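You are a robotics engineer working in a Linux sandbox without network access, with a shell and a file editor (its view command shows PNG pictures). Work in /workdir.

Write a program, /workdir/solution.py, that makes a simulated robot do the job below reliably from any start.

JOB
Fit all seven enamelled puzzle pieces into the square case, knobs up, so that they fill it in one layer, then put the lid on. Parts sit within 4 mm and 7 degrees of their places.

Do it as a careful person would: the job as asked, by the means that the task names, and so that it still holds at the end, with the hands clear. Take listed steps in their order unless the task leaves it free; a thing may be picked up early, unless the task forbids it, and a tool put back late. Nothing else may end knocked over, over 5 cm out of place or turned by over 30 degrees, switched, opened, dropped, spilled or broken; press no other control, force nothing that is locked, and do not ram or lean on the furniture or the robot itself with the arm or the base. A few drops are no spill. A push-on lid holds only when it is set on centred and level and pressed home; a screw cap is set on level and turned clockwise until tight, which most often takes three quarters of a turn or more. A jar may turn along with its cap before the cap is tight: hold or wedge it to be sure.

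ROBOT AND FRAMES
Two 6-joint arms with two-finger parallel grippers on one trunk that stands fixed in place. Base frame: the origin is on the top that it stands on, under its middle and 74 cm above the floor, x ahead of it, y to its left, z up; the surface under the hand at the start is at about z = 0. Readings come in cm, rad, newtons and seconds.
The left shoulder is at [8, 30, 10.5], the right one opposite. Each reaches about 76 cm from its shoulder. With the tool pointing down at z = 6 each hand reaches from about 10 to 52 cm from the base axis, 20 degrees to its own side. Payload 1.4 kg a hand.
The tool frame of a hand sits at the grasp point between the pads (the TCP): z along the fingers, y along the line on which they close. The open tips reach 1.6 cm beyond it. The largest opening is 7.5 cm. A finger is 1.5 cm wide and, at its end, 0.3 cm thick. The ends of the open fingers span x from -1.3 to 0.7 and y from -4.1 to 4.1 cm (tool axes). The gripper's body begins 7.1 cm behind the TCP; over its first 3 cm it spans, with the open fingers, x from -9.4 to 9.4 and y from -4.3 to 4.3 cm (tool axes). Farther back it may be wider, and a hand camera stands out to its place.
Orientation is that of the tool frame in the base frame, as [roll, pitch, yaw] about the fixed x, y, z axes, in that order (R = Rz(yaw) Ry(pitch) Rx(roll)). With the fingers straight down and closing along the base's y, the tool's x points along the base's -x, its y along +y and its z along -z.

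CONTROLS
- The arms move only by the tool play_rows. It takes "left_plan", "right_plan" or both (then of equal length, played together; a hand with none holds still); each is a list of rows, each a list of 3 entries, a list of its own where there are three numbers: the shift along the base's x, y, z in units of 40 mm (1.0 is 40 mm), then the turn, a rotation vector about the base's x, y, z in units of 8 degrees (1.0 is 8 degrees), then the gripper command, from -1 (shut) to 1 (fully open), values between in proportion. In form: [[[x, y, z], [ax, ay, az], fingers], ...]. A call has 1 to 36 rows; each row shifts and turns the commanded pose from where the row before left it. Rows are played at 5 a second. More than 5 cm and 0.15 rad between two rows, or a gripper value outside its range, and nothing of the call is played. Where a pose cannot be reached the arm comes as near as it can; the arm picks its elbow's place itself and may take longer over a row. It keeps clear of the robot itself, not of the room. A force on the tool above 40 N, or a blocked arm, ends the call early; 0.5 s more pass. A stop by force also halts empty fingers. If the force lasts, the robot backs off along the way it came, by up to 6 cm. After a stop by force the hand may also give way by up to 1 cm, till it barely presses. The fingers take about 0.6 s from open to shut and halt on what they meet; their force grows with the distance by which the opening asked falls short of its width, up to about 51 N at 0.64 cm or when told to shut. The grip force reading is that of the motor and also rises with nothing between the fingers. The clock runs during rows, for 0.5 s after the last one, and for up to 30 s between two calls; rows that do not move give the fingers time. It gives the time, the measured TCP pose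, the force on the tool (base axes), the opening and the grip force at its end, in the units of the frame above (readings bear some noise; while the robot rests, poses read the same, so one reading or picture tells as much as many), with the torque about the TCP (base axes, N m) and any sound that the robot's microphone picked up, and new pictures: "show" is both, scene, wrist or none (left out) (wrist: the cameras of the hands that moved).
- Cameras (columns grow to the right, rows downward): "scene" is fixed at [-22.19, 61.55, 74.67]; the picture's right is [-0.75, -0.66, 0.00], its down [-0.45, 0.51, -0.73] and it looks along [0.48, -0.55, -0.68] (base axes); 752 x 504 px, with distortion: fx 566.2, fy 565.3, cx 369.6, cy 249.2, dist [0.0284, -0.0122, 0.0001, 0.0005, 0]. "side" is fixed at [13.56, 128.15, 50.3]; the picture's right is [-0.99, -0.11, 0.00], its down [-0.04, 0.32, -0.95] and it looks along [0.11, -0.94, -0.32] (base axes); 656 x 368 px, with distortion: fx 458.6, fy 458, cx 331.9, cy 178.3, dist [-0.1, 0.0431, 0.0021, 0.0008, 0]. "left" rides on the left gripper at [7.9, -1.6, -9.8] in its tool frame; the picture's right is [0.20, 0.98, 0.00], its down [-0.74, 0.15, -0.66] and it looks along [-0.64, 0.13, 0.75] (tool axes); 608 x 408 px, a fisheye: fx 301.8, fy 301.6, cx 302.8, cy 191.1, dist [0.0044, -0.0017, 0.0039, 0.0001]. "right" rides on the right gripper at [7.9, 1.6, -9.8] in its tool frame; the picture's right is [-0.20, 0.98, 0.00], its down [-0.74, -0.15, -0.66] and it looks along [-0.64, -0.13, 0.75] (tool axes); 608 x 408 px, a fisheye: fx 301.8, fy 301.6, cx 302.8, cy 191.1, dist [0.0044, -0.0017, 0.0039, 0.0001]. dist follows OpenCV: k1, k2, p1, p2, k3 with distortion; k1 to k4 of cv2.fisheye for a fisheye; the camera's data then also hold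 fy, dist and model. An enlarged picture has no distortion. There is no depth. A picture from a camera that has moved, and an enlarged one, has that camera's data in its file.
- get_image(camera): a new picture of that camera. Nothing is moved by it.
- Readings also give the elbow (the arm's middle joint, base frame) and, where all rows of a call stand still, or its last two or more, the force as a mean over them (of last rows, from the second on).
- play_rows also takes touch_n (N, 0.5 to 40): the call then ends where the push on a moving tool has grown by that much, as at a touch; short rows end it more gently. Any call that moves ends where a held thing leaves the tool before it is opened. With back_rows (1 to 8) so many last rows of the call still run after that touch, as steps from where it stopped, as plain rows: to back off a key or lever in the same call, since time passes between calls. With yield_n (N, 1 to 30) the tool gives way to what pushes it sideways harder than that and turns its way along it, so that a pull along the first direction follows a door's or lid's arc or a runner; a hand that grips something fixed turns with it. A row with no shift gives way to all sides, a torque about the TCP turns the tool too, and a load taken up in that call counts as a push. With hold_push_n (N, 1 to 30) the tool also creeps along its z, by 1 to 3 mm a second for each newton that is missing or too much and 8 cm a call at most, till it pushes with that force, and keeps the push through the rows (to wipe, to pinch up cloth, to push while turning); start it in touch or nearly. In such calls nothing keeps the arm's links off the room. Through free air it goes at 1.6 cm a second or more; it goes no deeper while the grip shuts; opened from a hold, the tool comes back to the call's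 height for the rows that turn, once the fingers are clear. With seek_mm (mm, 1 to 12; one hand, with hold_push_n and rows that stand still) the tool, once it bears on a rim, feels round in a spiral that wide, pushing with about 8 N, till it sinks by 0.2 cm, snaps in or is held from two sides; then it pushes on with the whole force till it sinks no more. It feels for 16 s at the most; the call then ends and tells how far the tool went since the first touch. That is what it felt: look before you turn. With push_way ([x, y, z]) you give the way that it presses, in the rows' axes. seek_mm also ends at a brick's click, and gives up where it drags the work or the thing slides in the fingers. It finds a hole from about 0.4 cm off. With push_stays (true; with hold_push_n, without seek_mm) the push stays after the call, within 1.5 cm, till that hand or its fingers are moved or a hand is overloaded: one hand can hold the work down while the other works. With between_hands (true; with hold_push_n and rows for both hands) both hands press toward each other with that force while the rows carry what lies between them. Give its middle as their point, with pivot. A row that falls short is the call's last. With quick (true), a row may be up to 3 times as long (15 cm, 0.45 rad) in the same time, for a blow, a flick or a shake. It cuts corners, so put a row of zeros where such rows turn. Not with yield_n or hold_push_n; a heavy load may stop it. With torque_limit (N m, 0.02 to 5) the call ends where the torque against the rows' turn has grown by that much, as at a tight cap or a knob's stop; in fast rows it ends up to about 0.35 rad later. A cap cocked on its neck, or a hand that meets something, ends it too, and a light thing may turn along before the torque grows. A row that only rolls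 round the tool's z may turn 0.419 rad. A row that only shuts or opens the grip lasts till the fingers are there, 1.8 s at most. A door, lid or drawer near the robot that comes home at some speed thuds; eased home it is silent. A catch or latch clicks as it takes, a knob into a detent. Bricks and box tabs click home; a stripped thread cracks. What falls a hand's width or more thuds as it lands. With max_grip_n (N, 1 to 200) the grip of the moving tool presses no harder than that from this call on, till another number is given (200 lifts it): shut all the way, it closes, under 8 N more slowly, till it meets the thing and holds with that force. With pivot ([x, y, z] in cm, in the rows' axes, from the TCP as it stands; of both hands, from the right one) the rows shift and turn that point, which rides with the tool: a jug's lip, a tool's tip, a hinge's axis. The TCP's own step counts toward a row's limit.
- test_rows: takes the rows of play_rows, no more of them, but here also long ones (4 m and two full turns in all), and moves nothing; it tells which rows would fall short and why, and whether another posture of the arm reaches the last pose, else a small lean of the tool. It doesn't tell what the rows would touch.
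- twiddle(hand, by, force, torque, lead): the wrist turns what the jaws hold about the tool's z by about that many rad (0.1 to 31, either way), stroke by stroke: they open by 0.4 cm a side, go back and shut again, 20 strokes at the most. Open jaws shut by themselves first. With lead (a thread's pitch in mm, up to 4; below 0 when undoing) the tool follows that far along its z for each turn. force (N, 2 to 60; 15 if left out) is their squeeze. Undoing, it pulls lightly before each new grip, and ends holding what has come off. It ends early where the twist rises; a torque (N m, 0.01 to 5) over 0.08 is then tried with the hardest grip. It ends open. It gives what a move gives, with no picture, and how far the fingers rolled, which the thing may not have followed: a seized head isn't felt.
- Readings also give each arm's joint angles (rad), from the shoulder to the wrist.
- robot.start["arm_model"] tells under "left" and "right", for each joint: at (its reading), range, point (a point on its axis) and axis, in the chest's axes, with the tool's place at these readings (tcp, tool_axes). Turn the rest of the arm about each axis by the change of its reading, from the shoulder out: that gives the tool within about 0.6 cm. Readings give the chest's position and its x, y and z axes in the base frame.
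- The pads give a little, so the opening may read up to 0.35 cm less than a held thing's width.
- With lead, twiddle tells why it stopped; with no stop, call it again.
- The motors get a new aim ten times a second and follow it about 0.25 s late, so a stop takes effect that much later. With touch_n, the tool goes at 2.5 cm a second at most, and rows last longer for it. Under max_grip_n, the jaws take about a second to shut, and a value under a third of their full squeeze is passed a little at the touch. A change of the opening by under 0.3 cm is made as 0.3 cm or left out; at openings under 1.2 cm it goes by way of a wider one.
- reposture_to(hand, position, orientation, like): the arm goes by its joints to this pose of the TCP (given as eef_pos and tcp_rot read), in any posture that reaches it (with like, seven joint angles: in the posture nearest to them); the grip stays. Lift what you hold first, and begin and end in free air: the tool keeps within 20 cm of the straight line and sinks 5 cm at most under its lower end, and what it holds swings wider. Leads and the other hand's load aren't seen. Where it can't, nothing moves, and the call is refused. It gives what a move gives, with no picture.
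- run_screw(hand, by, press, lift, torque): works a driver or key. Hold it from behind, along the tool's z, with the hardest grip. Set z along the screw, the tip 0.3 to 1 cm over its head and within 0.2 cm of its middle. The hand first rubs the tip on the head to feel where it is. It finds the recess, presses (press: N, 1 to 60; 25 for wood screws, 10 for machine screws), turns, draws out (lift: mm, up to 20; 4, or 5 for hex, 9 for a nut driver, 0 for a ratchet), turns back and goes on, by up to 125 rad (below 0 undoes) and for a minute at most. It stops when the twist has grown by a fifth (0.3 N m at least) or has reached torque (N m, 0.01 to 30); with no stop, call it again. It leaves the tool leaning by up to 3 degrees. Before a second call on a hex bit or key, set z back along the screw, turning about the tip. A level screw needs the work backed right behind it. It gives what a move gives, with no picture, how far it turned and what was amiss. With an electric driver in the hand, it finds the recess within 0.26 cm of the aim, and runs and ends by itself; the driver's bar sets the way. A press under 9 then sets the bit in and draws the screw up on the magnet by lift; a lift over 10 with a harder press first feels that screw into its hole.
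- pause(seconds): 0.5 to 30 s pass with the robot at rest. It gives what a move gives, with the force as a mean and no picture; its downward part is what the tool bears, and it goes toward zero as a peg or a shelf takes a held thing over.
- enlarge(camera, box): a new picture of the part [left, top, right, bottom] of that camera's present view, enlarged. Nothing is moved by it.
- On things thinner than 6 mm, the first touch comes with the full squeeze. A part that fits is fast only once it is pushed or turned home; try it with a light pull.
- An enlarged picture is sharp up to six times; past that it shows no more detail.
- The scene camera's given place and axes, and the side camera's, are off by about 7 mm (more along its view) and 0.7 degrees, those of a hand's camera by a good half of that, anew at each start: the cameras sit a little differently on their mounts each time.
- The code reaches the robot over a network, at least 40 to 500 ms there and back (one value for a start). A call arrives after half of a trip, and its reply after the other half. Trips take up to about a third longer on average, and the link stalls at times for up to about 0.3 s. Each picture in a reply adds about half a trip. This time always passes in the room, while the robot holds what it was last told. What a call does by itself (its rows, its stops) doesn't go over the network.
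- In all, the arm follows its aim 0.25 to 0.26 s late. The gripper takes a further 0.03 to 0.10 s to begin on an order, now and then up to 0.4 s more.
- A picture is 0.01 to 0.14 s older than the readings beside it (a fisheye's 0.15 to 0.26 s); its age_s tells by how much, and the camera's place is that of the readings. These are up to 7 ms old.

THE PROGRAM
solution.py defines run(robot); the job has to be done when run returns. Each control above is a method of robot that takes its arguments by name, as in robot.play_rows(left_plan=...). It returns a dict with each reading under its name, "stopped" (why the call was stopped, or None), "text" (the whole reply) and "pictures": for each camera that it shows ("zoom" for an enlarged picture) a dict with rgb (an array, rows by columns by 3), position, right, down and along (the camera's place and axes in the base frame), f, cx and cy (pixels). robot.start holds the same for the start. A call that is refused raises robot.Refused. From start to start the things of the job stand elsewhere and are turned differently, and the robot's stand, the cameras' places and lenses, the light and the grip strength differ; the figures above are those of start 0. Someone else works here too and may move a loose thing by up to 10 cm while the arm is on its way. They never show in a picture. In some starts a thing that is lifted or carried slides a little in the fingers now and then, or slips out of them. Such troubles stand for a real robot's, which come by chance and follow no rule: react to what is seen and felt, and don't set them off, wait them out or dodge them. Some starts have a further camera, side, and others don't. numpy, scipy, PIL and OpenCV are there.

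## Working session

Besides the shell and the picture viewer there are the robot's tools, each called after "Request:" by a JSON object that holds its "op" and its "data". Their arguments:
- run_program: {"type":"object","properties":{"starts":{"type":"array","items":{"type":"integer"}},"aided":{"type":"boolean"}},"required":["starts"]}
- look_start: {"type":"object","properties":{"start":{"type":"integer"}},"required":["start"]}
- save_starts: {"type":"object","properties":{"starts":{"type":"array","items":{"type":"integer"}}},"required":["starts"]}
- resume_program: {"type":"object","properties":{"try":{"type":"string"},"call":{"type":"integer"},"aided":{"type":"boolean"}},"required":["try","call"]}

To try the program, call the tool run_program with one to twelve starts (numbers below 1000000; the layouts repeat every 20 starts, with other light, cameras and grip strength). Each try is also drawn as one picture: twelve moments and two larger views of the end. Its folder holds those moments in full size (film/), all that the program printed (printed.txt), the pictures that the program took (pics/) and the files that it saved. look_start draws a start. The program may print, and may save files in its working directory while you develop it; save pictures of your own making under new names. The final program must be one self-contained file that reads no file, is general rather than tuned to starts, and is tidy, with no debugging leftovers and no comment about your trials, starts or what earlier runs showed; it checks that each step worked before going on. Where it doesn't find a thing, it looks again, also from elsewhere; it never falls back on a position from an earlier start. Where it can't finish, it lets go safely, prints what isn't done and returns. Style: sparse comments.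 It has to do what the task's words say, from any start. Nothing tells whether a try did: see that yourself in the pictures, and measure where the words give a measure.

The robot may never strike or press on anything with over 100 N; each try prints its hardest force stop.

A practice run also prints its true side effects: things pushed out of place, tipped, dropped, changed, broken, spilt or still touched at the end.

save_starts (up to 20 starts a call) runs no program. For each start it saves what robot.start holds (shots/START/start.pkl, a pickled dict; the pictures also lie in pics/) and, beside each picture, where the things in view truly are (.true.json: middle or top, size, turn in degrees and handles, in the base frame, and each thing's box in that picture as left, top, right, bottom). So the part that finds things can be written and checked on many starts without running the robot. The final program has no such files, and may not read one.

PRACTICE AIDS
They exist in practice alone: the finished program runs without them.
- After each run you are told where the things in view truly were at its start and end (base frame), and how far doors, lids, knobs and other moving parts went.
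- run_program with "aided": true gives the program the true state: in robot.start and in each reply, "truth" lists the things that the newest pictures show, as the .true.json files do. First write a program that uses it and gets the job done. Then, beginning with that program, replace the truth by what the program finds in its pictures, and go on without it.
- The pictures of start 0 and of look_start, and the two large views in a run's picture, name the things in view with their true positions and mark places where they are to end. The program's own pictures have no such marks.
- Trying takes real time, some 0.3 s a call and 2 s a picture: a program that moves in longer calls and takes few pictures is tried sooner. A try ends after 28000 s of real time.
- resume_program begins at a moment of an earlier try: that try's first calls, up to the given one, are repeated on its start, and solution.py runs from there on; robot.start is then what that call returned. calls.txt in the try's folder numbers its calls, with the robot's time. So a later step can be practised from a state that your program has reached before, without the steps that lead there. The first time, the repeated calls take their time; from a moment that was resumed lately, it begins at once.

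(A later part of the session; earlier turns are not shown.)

```bash
cd /workdir/dev; cat src/c_vision.py src/d_arm.py
```

```text
# ------------------------------------------------------------------ vision

ROUGH = (1.5, 1.5, 1.5, 0.15, 0.15, 0.2)


class Picture:
    """A picture with its lens; the eye that took it tells where the camera is thought to be."""

    def __init__(self, data, eye):
        self.data, self.eye = data, eye
        self.size = np.array(data["rgb"].shape[1::-1])
        self.blurred = {}

    @property
    def pose(self):
        return self.eye.camera

    def project(self, points):
        c = (points - self.pose[:3, 3]) @ self.pose[:3, :3]
        r = np.hypot(c[..., 0], c[..., 1]) + 1e-9
        k = self.data.get("dist", (0, 0))
        t = np.arctan2(r, c[..., 2]) if self.data.get("model") == "fisheye" else r / np.maximum(c[..., 2], 0.3 * r)
        higher = k[2] + k[3] * t * t if len(k) == 4 else 0
        scale = t * (1 + t * t * (k[0] + t * t * (k[1] + t * t * higher))) / r
        focal = self.data["f"], self.data.get("fy", self.data["f"])
        return c[..., :2] * scale[..., None] * focal + (self.data["cx"], self.data["cy"])

    def pixel_size(self, point):
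        return norm(point - self.pose[:3, 3]) / self.data["f"]

    def colours(self, points, blur):
        """Colours at points of the room, smoothed by about blur cm."""
        pixels = blur / self.pixel_size(points.reshape(-1, 3)[::17].mean(0))
        sigma = 1.25 ** round(np.log(max(pixels ** 2 - 1.0, 0.1)) / 2 / np.log(1.25))
        if sigma not in self.blurred:
            self.blurred[sigma] = cv2.GaussianBlur(self.data["rgb"].astype(np.float32), (0, 0), sigma)
        return sample(self.blurred[sigma], self.project(points))

    def shows(self, points, solids=(), margin=0.0):
        uv = self.project(points)
        framed = ((uv > 3) & (uv < self.size - 4)).all(1)
        return framed & ~hidden(points, self.pose[:3, 3], self.eye.solids + list(solids), margin)


class Fit:
    """A pose fitted to a picture; info is its inverse covariance, as a shift and turn in its own frame."""

    def __init__(self, T, info, matched, visible):
        self.pose, self.info, self.matched = T, info, len(matched)
        self.quality = len(matched) / max(len(visible), 25)
        by_direction = np.linalg.eigvals(np.linalg.solve(visible.T @ visible + 4 * np.eye(2), matched.T @ matched))
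        self.good = self.quality > 0.5 and by_direction.real.min() > 0.3

    def turn_to(self, model, T):
        """Picks, of the poses that look alike, the one nearest to T."""
        period = 2 * np.pi / model.symmetry
        turn = spin(round(yaw_of(inv(self.pose) @ T) / period) * period)
        own = np.kron(np.eye(2), turn[:3, :3])
        self.pose, self.info = self.pose @ turn, own.T @ self.info @ own


class Guess:
    """A pose and how far it may be off: shifts and turns along its own axes or those of the pose axes."""

    def __init__(self, T, spread=ROUGH, axes=None):
        own = np.eye(6) if axes is None else np.kron(np.eye(2), axes[:3, :3].T @ T[:3, :3])
        self.pose, self.info = T, own.T @ np.diag(np.array(spread) ** -2.0) @ own


def fit(picture, parts, guess, solids=(), start=None, coarsest=0.16):
    """Fits a rigid group of (model, place in the group) to its contours, from coarse to fine."""
    T, eye = guess.pose if start is None else start, picture.pose[:3, 3]
    finest = max(0.03, 1.1 * picture.pixel_size(T[:3, 3]))
    levels = [h for h in (0.32, 0.16, 0.08, 0.04) if finest <= h <= coarsest] or [0.16]
    for h in np.repeat(levels, 2):
        own = [[planes @ inv(T @ place) for planes in model.solids] for model, place in parts]
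        found = []
        for i, (model, place) in enumerate(parts):
            blockers = sum(own[:i] + own[i + 1:], list(solids))
            points, tangents, shifts, weight, visible = model.contours(picture, T @ place, h, blockers)
            tangents = tangents @ place[:3, :3].T
            planes = unit(np.cross(apply(T @ place, points + shifts) - eye, tangents @ T[:3, :3].T))
            found.append(np.c_[apply(place, points), planes, tangents[:, :2], weight, visible])
        points, planes, tangents, weight, visible = np.hsplit(np.concatenate(found), [3, 6, 8, 9])
        for scale in (2, 2, 1, 1):
            error = ((apply(T, points) - eye) * planes).sum(1, keepdims=True)
            J = np.c_[planes @ T[:3, :3], np.cross(points, planes @ T[:3, :3])]
            w = weight / (1 + (error / (scale * h)) ** 2) ** 2 / (2 * h) ** 2
            info = J.T @ (J * w)
            d = -np.linalg.solve(info + guess.info, (J * w * error).sum(0) + guess.info @ unpose(inv(guess.pose) @ T))
            T = T @ pose(d[:3], d[3:])
    matched = (visible > 0) & (weight > 0.3) & (np.abs(error) < h + 0.015)
    return Fit(T, info, tangents[matched[:, 0]], tangents[visible[:, 0] > 0])


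def alone(model):
    return [(model, np.eye(4))]


def grid(half, spacing):
    x = np.arange(-int(half / spacing), int(half / spacing) + 1) * spacing
    return np.stack(np.broadcast_arrays(x[None], x[:, None], 0.0), -1)


def peaks(score, least, count):
    tops = np.argwhere((score == cv2.dilate(score, np.ones((7, 7), np.uint8))) & (score > least))
    return sorted(map(tuple, tops), key=lambda at: -score[at])[:count]


class Overview:
    """A picture laid flat over the table, to find places worth a closer look."""

    SPACING = 0.5
    POINTS = grid(78, SPACING)[:, 78:235] + [28, 0, 2.2]

    def __init__(self, picture):
        self.picture, self.rgb = picture, picture.colours(self.POINTS, 0.12)
        points = self.POINTS.reshape(-1, 3)
        steep = unit(picture.pose[:3, 3] - points)[:, 2] > 0.35
        steep[steep] = picture.shows(points[steep])
        self.visible = steep.reshape(self.POINTS.shape[:2])

    def free(self, solids):
        points, free, eye = self.POINTS[self.visible], self.visible.copy(), self.picture.pose[:3, 3]
        free[free] = ~hidden(points + 4 * unit(points - eye), eye, solids, 0.7)
        return free

    def frames(self, solids):
        """Poses, from the camera, of square frames of red wood: the case or the lid."""
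        wood = np.float32(redness(self.rgb, 0.8) * self.free(solids))
        yaws, scores = np.arange(9) * np.pi / 18, []
        for yaw in yaws:
            r = np.abs(apply(spin(-yaw), grid(13, self.SPACING))).max(-1)
            ring, beside = np.abs(r - 7.8) < 0.9, np.abs(r - 7.8) < 2.5
            scores.append(cv2.filter2D(wood, -1, ring / ring.sum() - 0.5 * beside / beside.sum()))
        best, which = np.max(scores, 0), np.argmax(scores, 0)
        return [inv(self.picture.pose) @ flat(*self.POINTS[at][:2], 0, yaws[which[at]]) for at in peaks(best, 0.2, 3)]

    def blobs(self, solids):
        """Places, from the camera, where the colour is none of the greys and tans of table and felt."""
        log = np.log(self.rgb + 25)
        tint, tan = log[..., ::2] - log[..., 1:2], np.array([0.5, -0.87])
        odd = norm(tint - (tint @ tan).clip(-0.1, 0.6)[..., None] * tan, axis=-1)
        odd = (odd - np.median(odd[self.visible]) - 0.08).clip(0, 0.2) * 5 * self.free(solids)
        odd = cv2.GaussianBlur(np.float32(odd), (0, 0), 1.3 / self.SPACING)
        return [inv(self.picture.pose) @ pose(self.POINTS[at]) for at in peaks(odd, 0.06, 12)]


def relief(rgb, mask, spacing):
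    """Colours relative to those around them, at even contrast; zero outside the mask."""
    mask = np.float32(mask)[..., None]

    def around(values):
        both = cv2.GaussianBlur(np.dstack([values * mask, mask]), (0, 0), 0.6 / spacing)
        return both[..., :-1] / (both[..., -1:] + 1e-3)

    detail = tones(rgb, 0.6)
    detail -= around(detail)
    return detail * mask / np.sqrt(around((detail ** 2).sum(-1, keepdims=True)) + 0.1 ** 2)


class Patch:
    """A part of a picture, laid flat in the plane of the pose T, in which to look for painted tops."""

    SPACING = 0.15

    def __init__(self, picture, T, half, solids=()):
        self.picture, self.pose, self.solids = picture, T, solids
        self.eye = (inv(T) @ picture.pose)[:3, 3]
        points = apply(T, grid(half, self.SPACING))
        shown = picture.shows(points.reshape(-1, 3), solids).reshape(points.shape[:2])
        self.relief = relief(picture.colours(points, 0.1), shown, self.SPACING)

    def scorer(self, model):
        """A function that tells, for poses in the patch's frame, how well the model matches."""
        points = grid(model.radius, self.SPACING)
        top = (outside(model.footprint, points) < 0) & (norm(points, axis=-1) > model.knob_radius)
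        expected, every = relief(model.colours(points, 0.1), top, self.SPACING), 1 + int(model.radius / 3.5)
        points, expected = (a[::every, ::every][top[::every, ::every]] for a in (points, expected))

        def score(poses):
            rays = np.float32(apply(poses.reshape(-1, 4, 4), points) - self.eye)
            uv = (self.eye[:2] - rays[..., :2] * self.eye[2] / rays[..., 2:]) / self.SPACING + len(self.relief) // 2
            return (sample(self.relief, uv).reshape(len(uv), -1) @ expected.ravel() / len(points)).reshape(poses.shape[:-2])

        return score

    def matches(self, model, reach, yaws, count):
        """The best few (score, pose), sought on a grid and then improved by trying nearby poses."""
        score, rng = self.scorer(model), np.random.default_rng(0)
        poses = pose(grid(reach, 0.2 + 0.03 * model.radius).reshape(-1, 1, 3), yaws[:, None] * UP)
        scores, found = np.array([score(row) for row in poses.swapaxes(0, 1)]).T, []
        for _ in range(count):
            T = poses.reshape(-1, 4, 4)[scores.argmax()]
            scores[norm(poses - T, axis=(2, 3)) < 0.7] = -1
            for shrink in (1, 1, 1, 0.7, 0.7, 0.5, 0.35, 0.25):
                d = rng.normal(size=(60, 7)) * np.array([0.12, 0.12, 0, 0.12, 0.12, 0.06, 0.03]) * shrink
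                d[0] = 0
                tried = pose(d[:, 6:] * (T[:3, 3] - self.eye)) @ T @ pose(d[:, :3], d[:, 3:6])
                T = tried[(score(tried) + 0.4 * tried[:, 2, 2]).argmax()]
            found.append((score(T), self.pose @ T))
        return sorted(found, key=lambda match: -match[0])


def identify(picture, spot, models, reach=3.0):
    """Models and fits of the things that lie near the spot, the best first."""
    patch, matches, fits = Patch(picture, pose(spot), max(model.radius for model in models) + reach + 1), [], []
    for model in models:
        yaws = np.arange(0, 2 * np.pi / model.symmetry - 0.01, np.pi / 12)
        matches += [(*match, model) for match in patch.matches(model, reach, yaws, 3)]
    for _, T, model in sorted(matches, key=lambda match: -match[0])[:3]:
        found = fit(picture, alone(model), Guess(flat(*T[:3, 3], yaw_of(T)), (1.5, 1.5, 1.5, 0.3, 0.3, 0.2)), start=T)
        if found.good and picture.shows(apply(found.pose, model.points[model.telling])).mean() > 0.7:
            fits.append((model, found))
    fits.sort(key=lambda f: -f[1].quality)
    return [f for i, f in enumerate(fits) if all(norm(step(f[1].pose, g[1].pose)[:2]) > 2 for g in fits[:i])]


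def locate(picture, parts, guess, solids=()):
    """Like fit, but also where the guess is a cm or two off."""
    model, first, rough = parts[0][0], fit(picture, parts, guess, solids), Guess(guess.pose)
    if first.good and first.quality > 0.75:
        return first
    if model is CASE:
        start = fit(picture, parts, rough, solids, coarsest=0.32).pose
        fits = [fit(picture, parts, Guess(start), solids, coarsest=0.32)]
    else:
        matches = Patch(picture, guess.pose, model.radius + 3, solids).matches(model, 2.2, np.arange(-2, 3) * 0.13, 4)
        fits = [fit(picture, parts, rough, solids, T) for _, T in matches[:2]]
    return max([first] + fits, key=lambda found: found.good * found.matched * (1.2 if found is first else 1))

# -------------------------------------------------------- cameras and arms

# How far the joints keep from their limits on long moves.
SLACK = 0.1


class Setback(Exception):
    """A step did not work, so things have to be looked at and planned again."""


def camera_pose(data):
    axes = np.array([data["right"], data["down"], data["along"]]).T
    return pose(data["position"], Rotation.from_matrix(axes).as_rotvec())


class Eye:
    """A camera that is fixed in the room."""

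    def __init__(self, robot, name):
        self.robot, self.name, self.solids = robot, name, []
        self.lens = robot.start["pictures"][name]
        self.camera = camera_pose(self.lens)

    def picture(self, data):
        DEBUG.picture(self, data)  #D
        return Picture(data, self)

    def look(self):
        return self.picture(self.robot.get_image(camera=self.name)["pictures"][self.name])

    def zoom(self, point, radius):
        """An enlarged picture round the point; the whole view if the point is not in it."""
        view = Picture(self.lens, self)
        uv = view.project(prism(circle(radius), -0.5, 0.5) + point)
        low, high = uv.min(0).clip(0).round(), np.minimum(uv.max(0), view.size).round()
        if (high - low).min() < 12 or (high - low).max() > 380:
            return self.look()
        return self.picture(self.robot.enlarge(camera=self.name, box=np.r_[low, high].astype(int).tolist())["pictures"]["zoom"])


class Arm(Eye):
    """An arm with its camera. Joint angles are as read; hand and camera poses are corrected by the world's estimates."""

    def __init__(self, robot, side, world, states):
        super().__init__(robot, side)
        self.world, self.states = world, states
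        self.q = joint_angles(robot.start, side)
        self.mount = inv(forward(side, self.q)) @ self.camera
        self.width, self.fingers = robot.start[side + "_width"], 1.0
        self.held = self.seen = self.hold = None
        self.lag = 0.0
        self.refresh()

    def refresh(self):
        steady, passing, mounting = self.world.errors[self.states].reshape(3, 6)
        self.offsets = steady + passing
        self.frames = chain(self.name, self.q + self.offsets)
        self.hand = self.frames[-1]
        self.camera = self.hand @ self.mount @ pose(mounting[:3], mounting[3:])
        self.solids = hand_solids(self.hand, self.width)
        if self.held:
            self.held.pose = self.camera @ self.seen
            self.hold = inv(self.hand) @ self.held.pose

    def carry(self, thing, T):
        """Notes that the thing is in the fingers, at the pose T; it rides with the camera from now on."""
        self.held, self.seen = thing, inv(self.camera) @ T
        self.refresh()

    def read(self, reply):
        q = joint_angles(reply, self.name)
        self.world.arm_moved(self, np.abs(q - self.q))
        self.q, self.width = q, reply[self.name + "_width"]
        self.refresh()

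    def play(self, steps, rest=2):
        """Plays shifts and turns of the commanded pose, then rests for some rows."""
        rows = [[(d[:3] / 4).tolist(), (np.degrees(d[3:]) / 8).tolist(), self.fingers]
                for d in list(steps) + [np.zeros(6)] * rest]
        for first in range(0, len(rows), 36):
            try:
                reply = self.robot.play_rows(**{self.name + "_plan": rows[first:first + 36]})
            except self.robot.Refused as refusal:
                raise Setback(f"a move was refused: {refusal}")
            self.read(reply)
            DEBUG.reply(self, reply)  #D
            if self.held and abs(self.width - 2 * self.held.model.knob_radius) > 0.5:
                lost, self.held = self.held, None
                self.world.doubt(lost)
                raise Setback(f"the {lost.model.name} is not in the fingers")
            if reply["stopped"] or "out of reach" in reply["text"]:
                raise Setback(f"the {self.name} arm was stopped: {reply['stopped'] or 'out of reach'}")

    def follow(self, path, pace=3.0):
        """Moves through the joint angles of the path, by about pace cm a row at most."""
        self.ease()
        fine = [q for a, b in zip([self.q] + path, path) for q in np.linspace(a, b, int(np.abs(b - a).sum() / 0.012) + 2)[1:]]
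        last, steps = forward(self.name, self.q), []
        for i, q in enumerate(fine):
            T = forward(self.name, q)
            d = step(last, T)
            if norm(d[:3]) > pace or norm(d[3:]) > 0.12 or i == len(fine) - 1:
                steps.append(d)
                last = T
        self.play(steps)

    def open_to(self, width):
        self.fingers = width / 3.75 - 1
        self.play([], rest=4)

    def joints_for(self, H, margin=0.01):
        """Joint angles that come nearest to the hand pose, leaned outward as far as the wrist's limit demands."""
        axis = unit(np.cross(H[:3, 3] - SHOULDER[self.name], UP))
        q = inverse(self.name, stepped(H, np.outer(np.arange(0, 0.9, 0.01), np.r_[0, 0, 0, axis]))) - self.offsets
        possible = q[:, 3] < HIGHEST[3] - margin
        if not possible.any():
            raise Setback(f"the {self.name} arm cannot reach a pose")
        return q[possible.argmax()].clip(LOWEST + margin, HIGHEST - margin)

    def outline(self, q):
        """Corner points of the fingers and of what they hold."""
        points = np.concatenate(finger_corners(self.width))
        if self.held:
            points = np.r_[points, apply(self.hold, self.held.model.corners)]
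        return apply(forward(self.name, q + self.offsets), points)

    def raised(self, q, floor):
        H = forward(self.name, q + self.offsets)
        for height in np.arange(0.4, 14, 0.4):
            if self.outline(q)[:, 2].min() >= floor:
                break
            q = self.joints_for(lifted(H, height), SLACK)
        return q

    def drawn_out(self, q):
        """The same hand pose, but far enough from the arm's base for the wrist to turn."""
        H = forward(self.name, q + self.offsets)
        out = (H[:3, 3] - SHOULDER[self.name]) * [1, 1, 0]
        return q if norm(out) > 17 else self.joints_for(pose(17 * unit(out) - out) @ H, SLACK)

    def travel(self, goal, descend=True):
        """Goes up, over whatever lies on the way, and down to the joint angles of the goal."""
        def way(start, end):
            between = np.linspace(self.drawn_out(start), self.drawn_out(end), int(np.abs(end - start).max() / 0.15) + 2)
            return [start, *between, end]

        floor = self.world.height_under([self.outline(q) for q in way(self.q, goal)], self.held) + 1.1
        self.follow([self.raised(q, floor) for q in way(self.raised(self.q, floor), self.raised(goal, floor))] + [goal] * descend)

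    def hover(self, H):
        """Goes to the hand pose, or as far above it as keeps the hand clear."""
        self.travel(self.joints_for(H, SLACK), descend=False)

    def steer(self, H, tolerance, tries=4):
        """Corrects the hand's pose by its readings; the soft joints take up part of each correction."""
        for _ in range(tries):
            q = self.joints_for(H)
            lack = step(forward(self.name, self.q), forward(self.name, q))
            DEBUG.note("steer", lack * [1, 1, 1, 57, 57, 57])  #D
            if norm(lack * [1, 1, 0.3, 2, 2, 5]) < tolerance:
                break
            self.follow([q if norm(lack[:3]) > 0.5 else self.q + 0.8 * (q - self.q)], pace=1.0)

    def lower(self, H, push=0.8):
        """Sinks toward the hand pose in short, corrected steps; returns the height that is left.

        Where something holds the hand up, the command goes push cm further, some 9 N a cm, till the next move.
        """
        most, spent, lag = np.repeat([0.4, 0.025], 3), np.zeros(6), -0.4
        while lag < push and self.hand[2, 3] > H[2, 3] + 0.12:
            height = self.hand[2, 3]
            d = (spent + 0.6 * (lag < 0.15) * step(self.hand, H)).clip(-most, most) - spent
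            spent += d
            d[2] = -0.3
            self.play([d], rest=1)
            sunk = height - self.hand[2, 3]
            lag = 0 if sunk > 0.22 else lag + 0.3 - sunk
            DEBUG.note("lower", step(self.hand, H) * [1, 1, 1, 57, 57, 57], lag, self.force)  #D
        self.lag = lag
        return self.hand[2, 3] - H[2, 3]

    def ease(self):
        lag, self.lag = self.lag, 0.0
        if lag > 0.3:
            self.play([np.r_[0.7 * lag * UP, 0, 0, 0]])

    def rise(self, height=3.0):
        self.follow([self.joints_for(lifted(self.hand, up)) for up in np.linspace(0, height, 4)[1:]], pace=1.0)
```

```bash
cd /workdir/dev; cat src/e_world.py src/f_plan.py
```

```text
# ------------------------------------------------------------------- world


class Thing:
    def __init__(self, model, states):
        self.model, self.states = model, states
        self.pose = None
        self.sure = self.lead = False
        self.slot = self.place = None
        self.tried = []

    def solids(self):
        return [planes @ inv(self.pose) for planes in self.model.solids]

    def hull(self):
        return solid(apply(self.pose, self.model.corners))


class World:
    """A Kalman filter over the poses of the things and the errors of the arms' readings.

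    Each arm has steady joint offsets, passing ones (play and sag) and an offset of its camera.
    """

    OFFSETS, PASSING = np.radians([(1, 1.5, 2, 2.8, 1.8, 2), (0.2, 0.25, 0.25, 0.3, 0.35, 0.2)])

    def __init__(self):
        models = CASE, LID, LARGE, LARGE, MEDIUM, SLANTED, SMALL, SMALL, SQUARE
        self.things = [Thing(model, slice(36 + 6 * i, 42 + 6 * i)) for i, model in enumerate(models)]
        self.case, self.lid, *self.pieces = self.things
        self.errors = np.zeros(36)
        spread = np.r_[self.OFFSETS, self.PASSING, 0.3, 0.3, 0.45, [0.007] * 3]
        self.cov = np.diag(np.r_[spread, spread, np.ones(6 * len(models))] ** 2)

    def anchor(self, thing, T):
        """Starts the thing's estimate anew; the case always stands level on the table."""
        spread = np.repeat([10.0, 0.5], 3)
        if thing is self.case:
            T, spread[2:5] = flat(T[0, 3], T[1, 3], 0, yaw_of(T)), (0.03, 0.001, 0.001)
        thing.pose, thing.sure, thing.lead = T, True, False
        self.cov[thing.states], self.cov[:, thing.states] = 0, 0
        self.cov[thing.states, thing.states] = np.diag(spread ** 2)
        self.carry_along()

    def doubt(self, thing):
        """The thing has to be found again; its last pose is the lead."""
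        thing.sure, thing.lead, thing.slot, thing.place = False, True, None, None

    def seat(self, piece, slot, T):
        place = inv(self.case.pose) @ T
        piece.slot, piece.place = slot, flat(*place[:2, 3], PIECE_TOP, yaw_of(place))
        self.carry_along()

    def nudged(self, thing):
        self.cov[thing.states, thing.states] += np.diag([0.2, 0.2, 0, 0, 0, 0.02]) ** 2

    def seated(self):
        return [thing for thing in self.pieces if thing.place is not None]

    def loose(self):
        return [thing for thing in self.pieces if thing.place is None]

    def missing(self):
        return [thing for thing in self.things if not thing.sure]

    def carry_along(self):
        for thing in self.seated():
            thing.pose = self.case.pose @ thing.place

    def arm_moved(self, arm, change):
        passing = np.arange(6, 12) + arm.states.start
        keep = np.exp(-change / [0.01, 0.2, 0.2, 0.2, 0.2, 0.2] - change.sum())
        self.errors[passing] *= keep
        self.cov[passing] *= keep[:, None]
        self.cov[:, passing] *= keep
        self.cov[passing, passing] += self.PASSING ** 2 * (1 - keep ** 2)

    def sensitivity(self, arm, thing, T):
        """How a sighting of the thing at the pose T by the arm's camera depends on the states."""
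        def turning(axes, points):
            return np.c_[np.cross(axes, T[:3, 3] - points), axes].T

        joints = turning(np.einsum("jab,jb->ja", arm.frames[:6, :3, :3], AXES[:6]), arm.frames[:6, :3, 3])
        axes = arm.camera[:3, :3].T
        H = np.zeros((6, len(self.cov)))
        H[:, arm.states] = -np.c_[joints, joints, np.c_[axes, 0 * axes].T, turning(axes, arm.camera[:3, 3])]
        H[:, thing.states] = np.eye(6)
        return H

    def noise(self, arm, found):
        own = np.kron(np.eye(2), found.pose[:3, :3])
        floor = np.repeat([0.01, 0.001], 3) * max(norm(step(arm.camera, found.pose)[:3]) - 17, 1.8)
        return own @ inv(found.info + 0.1 * np.eye(6)) @ own.T + np.diag(floor ** 2)

    def guess(self, arm, thing):
        """Where the arm's camera should see the thing, with a generous margin."""
        H = self.sensitivity(arm, thing, thing.pose)
        spread = 2 * np.sqrt(np.diag(H @ self.cov @ H.T)) + np.repeat([0.2, 0.01], 3)
        return Guess(thing.pose, np.minimum(spread, ROUGH), np.eye(4))

    def expects(self, arm, thing, found):
        H, miss = self.sensitivity(arm, thing, found.pose), step(thing.pose, found.pose)
        DEBUG.note("expects", arm.name, thing.model.name, found.quality, miss * [1, 1, 1, 57, 57, 57], miss @ np.linalg.solve(H @ self.cov @ H.T + self.noise(arm, found), miss))  #D
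        return miss @ np.linalg.solve(H @ self.cov @ H.T + self.noise(arm, found), miss) < 25

    def absorb(self, arm, thing, found):
        if not (thing.sure and self.expects(arm, thing, found)):
            self.anchor(thing, found.pose)
        H, noise = self.sensitivity(arm, thing, found.pose), self.noise(arm, found)
        gain = self.cov @ H.T @ inv(H @ self.cov @ H.T + noise)
        rest = np.eye(len(self.cov)) - gain @ H
        self.cov = rest @ self.cov @ rest.T + gain @ noise @ gain.T
        change = gain @ step(thing.pose, found.pose)
        self.errors += change[:36]
        for other in self.things:
            if other.sure:
                other.pose = stepped(other.pose, change[other.states])
        self.carry_along()
        arm.refresh()

    def others(self, *skip):
        return [thing for thing in self.things if thing.sure and thing not in skip]

    def solids(self, *skip):
        return [planes for thing in self.others(*skip) for planes in thing.solids()]

    def lying_on(self, thing, *skip):
        """The loose things that lie on the thing, or in it."""
        def covers(other):
            edges = np.linspace(other.model.outline, np.roll(other.model.outline, 1, 0), 12).reshape(-1, 2)
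            points = apply(inv(thing.pose) @ other.pose, at_height(edges, -other.model.thickness))
            over = outside(thing.model.footprint, points) < -0.3
            return over.any() and points[over, 2].mean() > -0.5

        return [other for other in self.others(thing, self.case, *self.seated(), *skip) if covers(other)]

    def height_under(self, outlines, skip):
        """The highest top near any of the outlines; that of the lid while something is not found."""
        height = 6.0 if self.missing() else 1.5
        for thing in self.others(skip):
            for points in outlines:
                middle = points[:, :2].mean(0)
                if norm(thing.pose[:2, 3] - middle) < thing.model.radius + norm(points[:, :2] - middle, axis=1).max() + 2:
                    height = max(height, thing.pose[2, 3] + thing.model.top + 0.2 * np.sin(tilt_of(thing.pose)) * thing.model.radius)
        return height


# ---------------------------------------------------------------- planning

SLOTS = [(model, flat(x, y, PIECE_TOP, np.radians(yaw))) for model, x, y, yaw in (
    (LARGE, 4.218, 0, 90), (LARGE, 0, 4.218, 180), (MEDIUM, -5.091, -5.091, 135), (SLANTED, 1.8, -5.4, 0),
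    (SMALL, -5.709, 3.6, -90), (SQUARE, -3.6, 0, 0), (SMALL, 0, -2.109, 0))]
# The first pieces go close to the walls, which leaves the play to the last ones.
SPREAD = 1.02

# A grasp is a turn about the knob and a lean about the line on which the fingers close.
TURNS, LEANS = np.radians(list(itertools.product(range(0, 360, 10), (-14, -7, 0, 7, 14, 21, 28, 35)))).T
KNOB_FRAMES = pose(np.outer(1.0 + 0.3 * np.abs(LEANS), UP), np.outer(TURNS, UP))
LEANED = spin(LEANS, 1) @ DOWN @ pose([0.2, 0, -0.9])
GRASPS = KNOB_FRAMES @ LEANED
LEAN_COST = (LEANS / 0.5) ** 4 + 0.3 * (LEANS / 0.5) ** 2
REGRASP_COST = 2.0
OPENING = 1.8
# The arms' bases and the pole between them, and how far the gripper's body and camera keep from each.
POSTS, BERTHS = np.array([(6, 30), (6, -30), (0, 0)]), np.array([10.3, 10.3, 7.5])
BODY = at_height(np.array(list(itertools.product((-9.4, -4.7, 0, 4.7, 9.4), (-4.3, 0, 4.3)))), -7.1)

Plan = namedtuple("Plan", "cost arm thing grasp")


def grasp_poses(T):
    """Hand poses for all grasps: first square to the knob, then with the fingers closing level."""
    frames = T @ KNOB_FRAMES
    skew = np.array([0 * TURNS, -np.arctan2(frames[:, 2, 1], frames[:, 2, 2])])
    return frames @ pose(np.abs(skew)[..., None] * UP) @ spin(skew, 0) @ LEANED, skew


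def strain(arm, H, lift, margin=0.05):
    """How near its limits the arm is at the hand poses and lift cm above them; inf where it cannot go."""
    room = np.minimum(*(joint_room(inverse(arm.name, lifted(H, up)) - arm.offsets) for up in (0, lift)))
    body = apply(H, np.r_[BODY[[0, 2, 3, 5, 6, 8]], [(7.9, 0, -9.8)]])[..., None, :2]
    crowding = (BERTHS - norm(body - POSTS, axis=-1)).clip(0).max((-1, -2))
    return np.where(room > margin, ((0.3 - room).clip(0) / 0.25) ** 2 + (crowding / 1.5) ** 2, np.inf)


def clear(H, width, solids):
    """Whether the hand keeps off the solids and the boards."""
    fingers = [np.linspace(c[:4], c[4:8], 3).reshape(-1, 3) for c in finger_corners(width)]
    fingers += [np.linspace(c[4:8], c[8:], 7).reshape(-1, 3) for c in finger_corners(width)]
    points = apply(H, np.concatenate(fingers + [BODY]))
    return points[:, 2].min() > 1.2 and all(outside(planes, points).min() > 0.15 for planes in solids)


def variants(model, T):
    return T @ spin(np.arange(model.symmetry) * 2 * np.pi / model.symmetry)


def pick_costs(arm, thing):
    H, skew = grasp_poses(thing.pose)
    cost = strain(arm, H, 1.5) + LEAN_COST + 6 * skew ** 2
    if thing.model.symmetry < 4:
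        cost += 0.35 * np.cos(TURNS) ** 2
    for tried_arm, (_, i) in thing.tried:
        if tried_arm is arm:
            cost += np.exp(4 * (np.cos(TURNS - TURNS[i]) - 1)) * np.where(LEANS == LEANS[i], 1.2, 0.7)
    return cost


def place_costs(arm, model, goals):
    return strain(arm, goals[:, None] @ GRASPS, 3.0 if model is LID else 2.4)


def direct_cost(arms, thing, goal):
    goals = variants(thing.model, goal)
    return min((pick_costs(arm, thing).min(0) + place_costs(arm, thing.model, goals)).min() for arm in arms)


def choose_pattern(world, arms):
    """The slots in the case's frame, in the quarter turn of the pattern that is easiest on the arms."""
    def cost(slots):
        table = np.array([[min(direct_cost(arms, thing, world.case.pose @ T), 2 * REGRASP_COST) if thing.model is model else 99
                           for thing in world.pieces] for model, T in slots])
        return table[linear_sum_assignment(table)].sum()

    return min(([(model, spin(k * np.pi / 2) @ T) for model, T in SLOTS] for k in range(4)), key=cost)


def staging(world, arms, thing, goal):
    """Level poses for the thing on free parts of the table, and the cost of going on from each to the goal."""
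    model, near = thing.model, (thing.pose[:3, 3] + goal[:3, 3] + [20, 0, 0]) / 3
    points = np.array(list(itertools.product(range(16, 47, 3), range(-30, 31, 3), [FLOOR + model.thickness])))
    room = np.min([norm(points[:, None, :2] - POSTS, axis=-1).min(1) - 9]
                  + [outside(column(apply(other.pose, other.model.corners)[:, :2]), points)
                     for other in world.things if other is not thing and other.pose is not None], 0)
    badness = 0.02 * norm(points - near, axis=1) + 3 * (model.radius + 1.5 - room).clip(0)
    best = badness.argsort()[:36]
    yaws = np.arange(0, 2 * np.pi / model.symmetry - 0.01, np.pi / 6)
    spots = pose(points[best, None], np.outer(yaws, UP)).reshape(-1, 4, 4)
    onward = np.min([(place_costs(arm, model, spots) + place_costs(arm, model, variants(model, goal)).min(0) + LEAN_COST).min(1)
                     for arm in arms], 0)
    return spots, onward.clip(max=20) + badness[best].repeat(len(yaws))


def cheapest(world, arm, thing, goals, extra):
    """The best plan of this arm that takes the thing to one of the goals and touches nothing else."""
    total = (place_costs(arm, thing.model, goals) + np.reshape(extra, (-1, 1)))[:, None] + pick_costs(arm, thing)
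    picks, solids = grasp_poses(thing.pose)[0], world.solids(thing)
    fixed = world.solids(*world.loose(), world.lid)
    width = 2 * thing.model.knob_radius + OPENING
    for grasp in zip(*np.unravel_index(total.min(0).argsort(None), total.shape[1:])):
        i = total[(..., *grasp)].argmin()
        if np.isinf(total[i][grasp]):
            break
        if clear(picks[grasp], width, solids) and clear(goals[i] @ GRASPS[grasp[1]], width - 0.6, fixed):
            return Plan(total[i][grasp], arm, thing, grasp)
    return Plan(np.inf, arm, thing, None)


def plan_pick(world, arms, things, goal):
    """Plans a grasp that brings one of the things to the goal or, where none serves both ends, to a better place."""
    plans = [cheapest(world, arm, thing, variants(thing.model, goal), 0) for arm in arms for thing in things]
    if min(plan.cost for plan in plans) > REGRASP_COST:
        for thing in things:
            spots, onward = staging(world, arms, thing, goal)
            plans += [cheapest(world, arm, thing, spots, REGRASP_COST + onward) for arm in arms]
    best = min(plans, key=lambda plan: plan.cost)
    if np.isinf(best.cost):
        world.doubt(best.thing)
        raise Setback(f"no arm can take the {best.thing.model.name}")
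    return best


def play_round(model, places, seated):
    """The least gap between the piece, at each of the places in the case, and the walls or the seated pieces."""
    corners = apply(places, at_height(model.outline, 0))
    gap = CASE_INNER - np.abs(corners[..., :2]).max((-1, -2))
    for other in seated:
        theirs = apply(other.place, at_height(other.model.outline, 0))
        apart = [(points @ shape.footprint[:, :3].T + shape.footprint[:, 3]).min(-2).max(-1)
                 for shape, points in ((other.model, apply(inv(other.place), corners)), (model, apply(inv(places), theirs)))]
        gap = np.minimum(gap, np.maximum(*apart))
    return gap


def roomiest(model, place, seated, enough, span):
    """The place within span cm that has enough play, or the most, and lies nearest; and that play."""
    shifts = grid(span, 0.02).reshape(-1, 3)
    places = pose(shifts) @ place
    gap = play_round(model, places, seated)
    best = (gap.clip(max=enough) - 0.1 * norm(shifts, axis=1)).argmax()
    return places[best], gap[best]


def offset_from(model, slot, place):
    """Shift and turn of the place from the slot."""
    return np.abs(min((unpose(inv(T) @ place) for T in variants(model, slot)), key=lambda d: abs(d[5])))
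```

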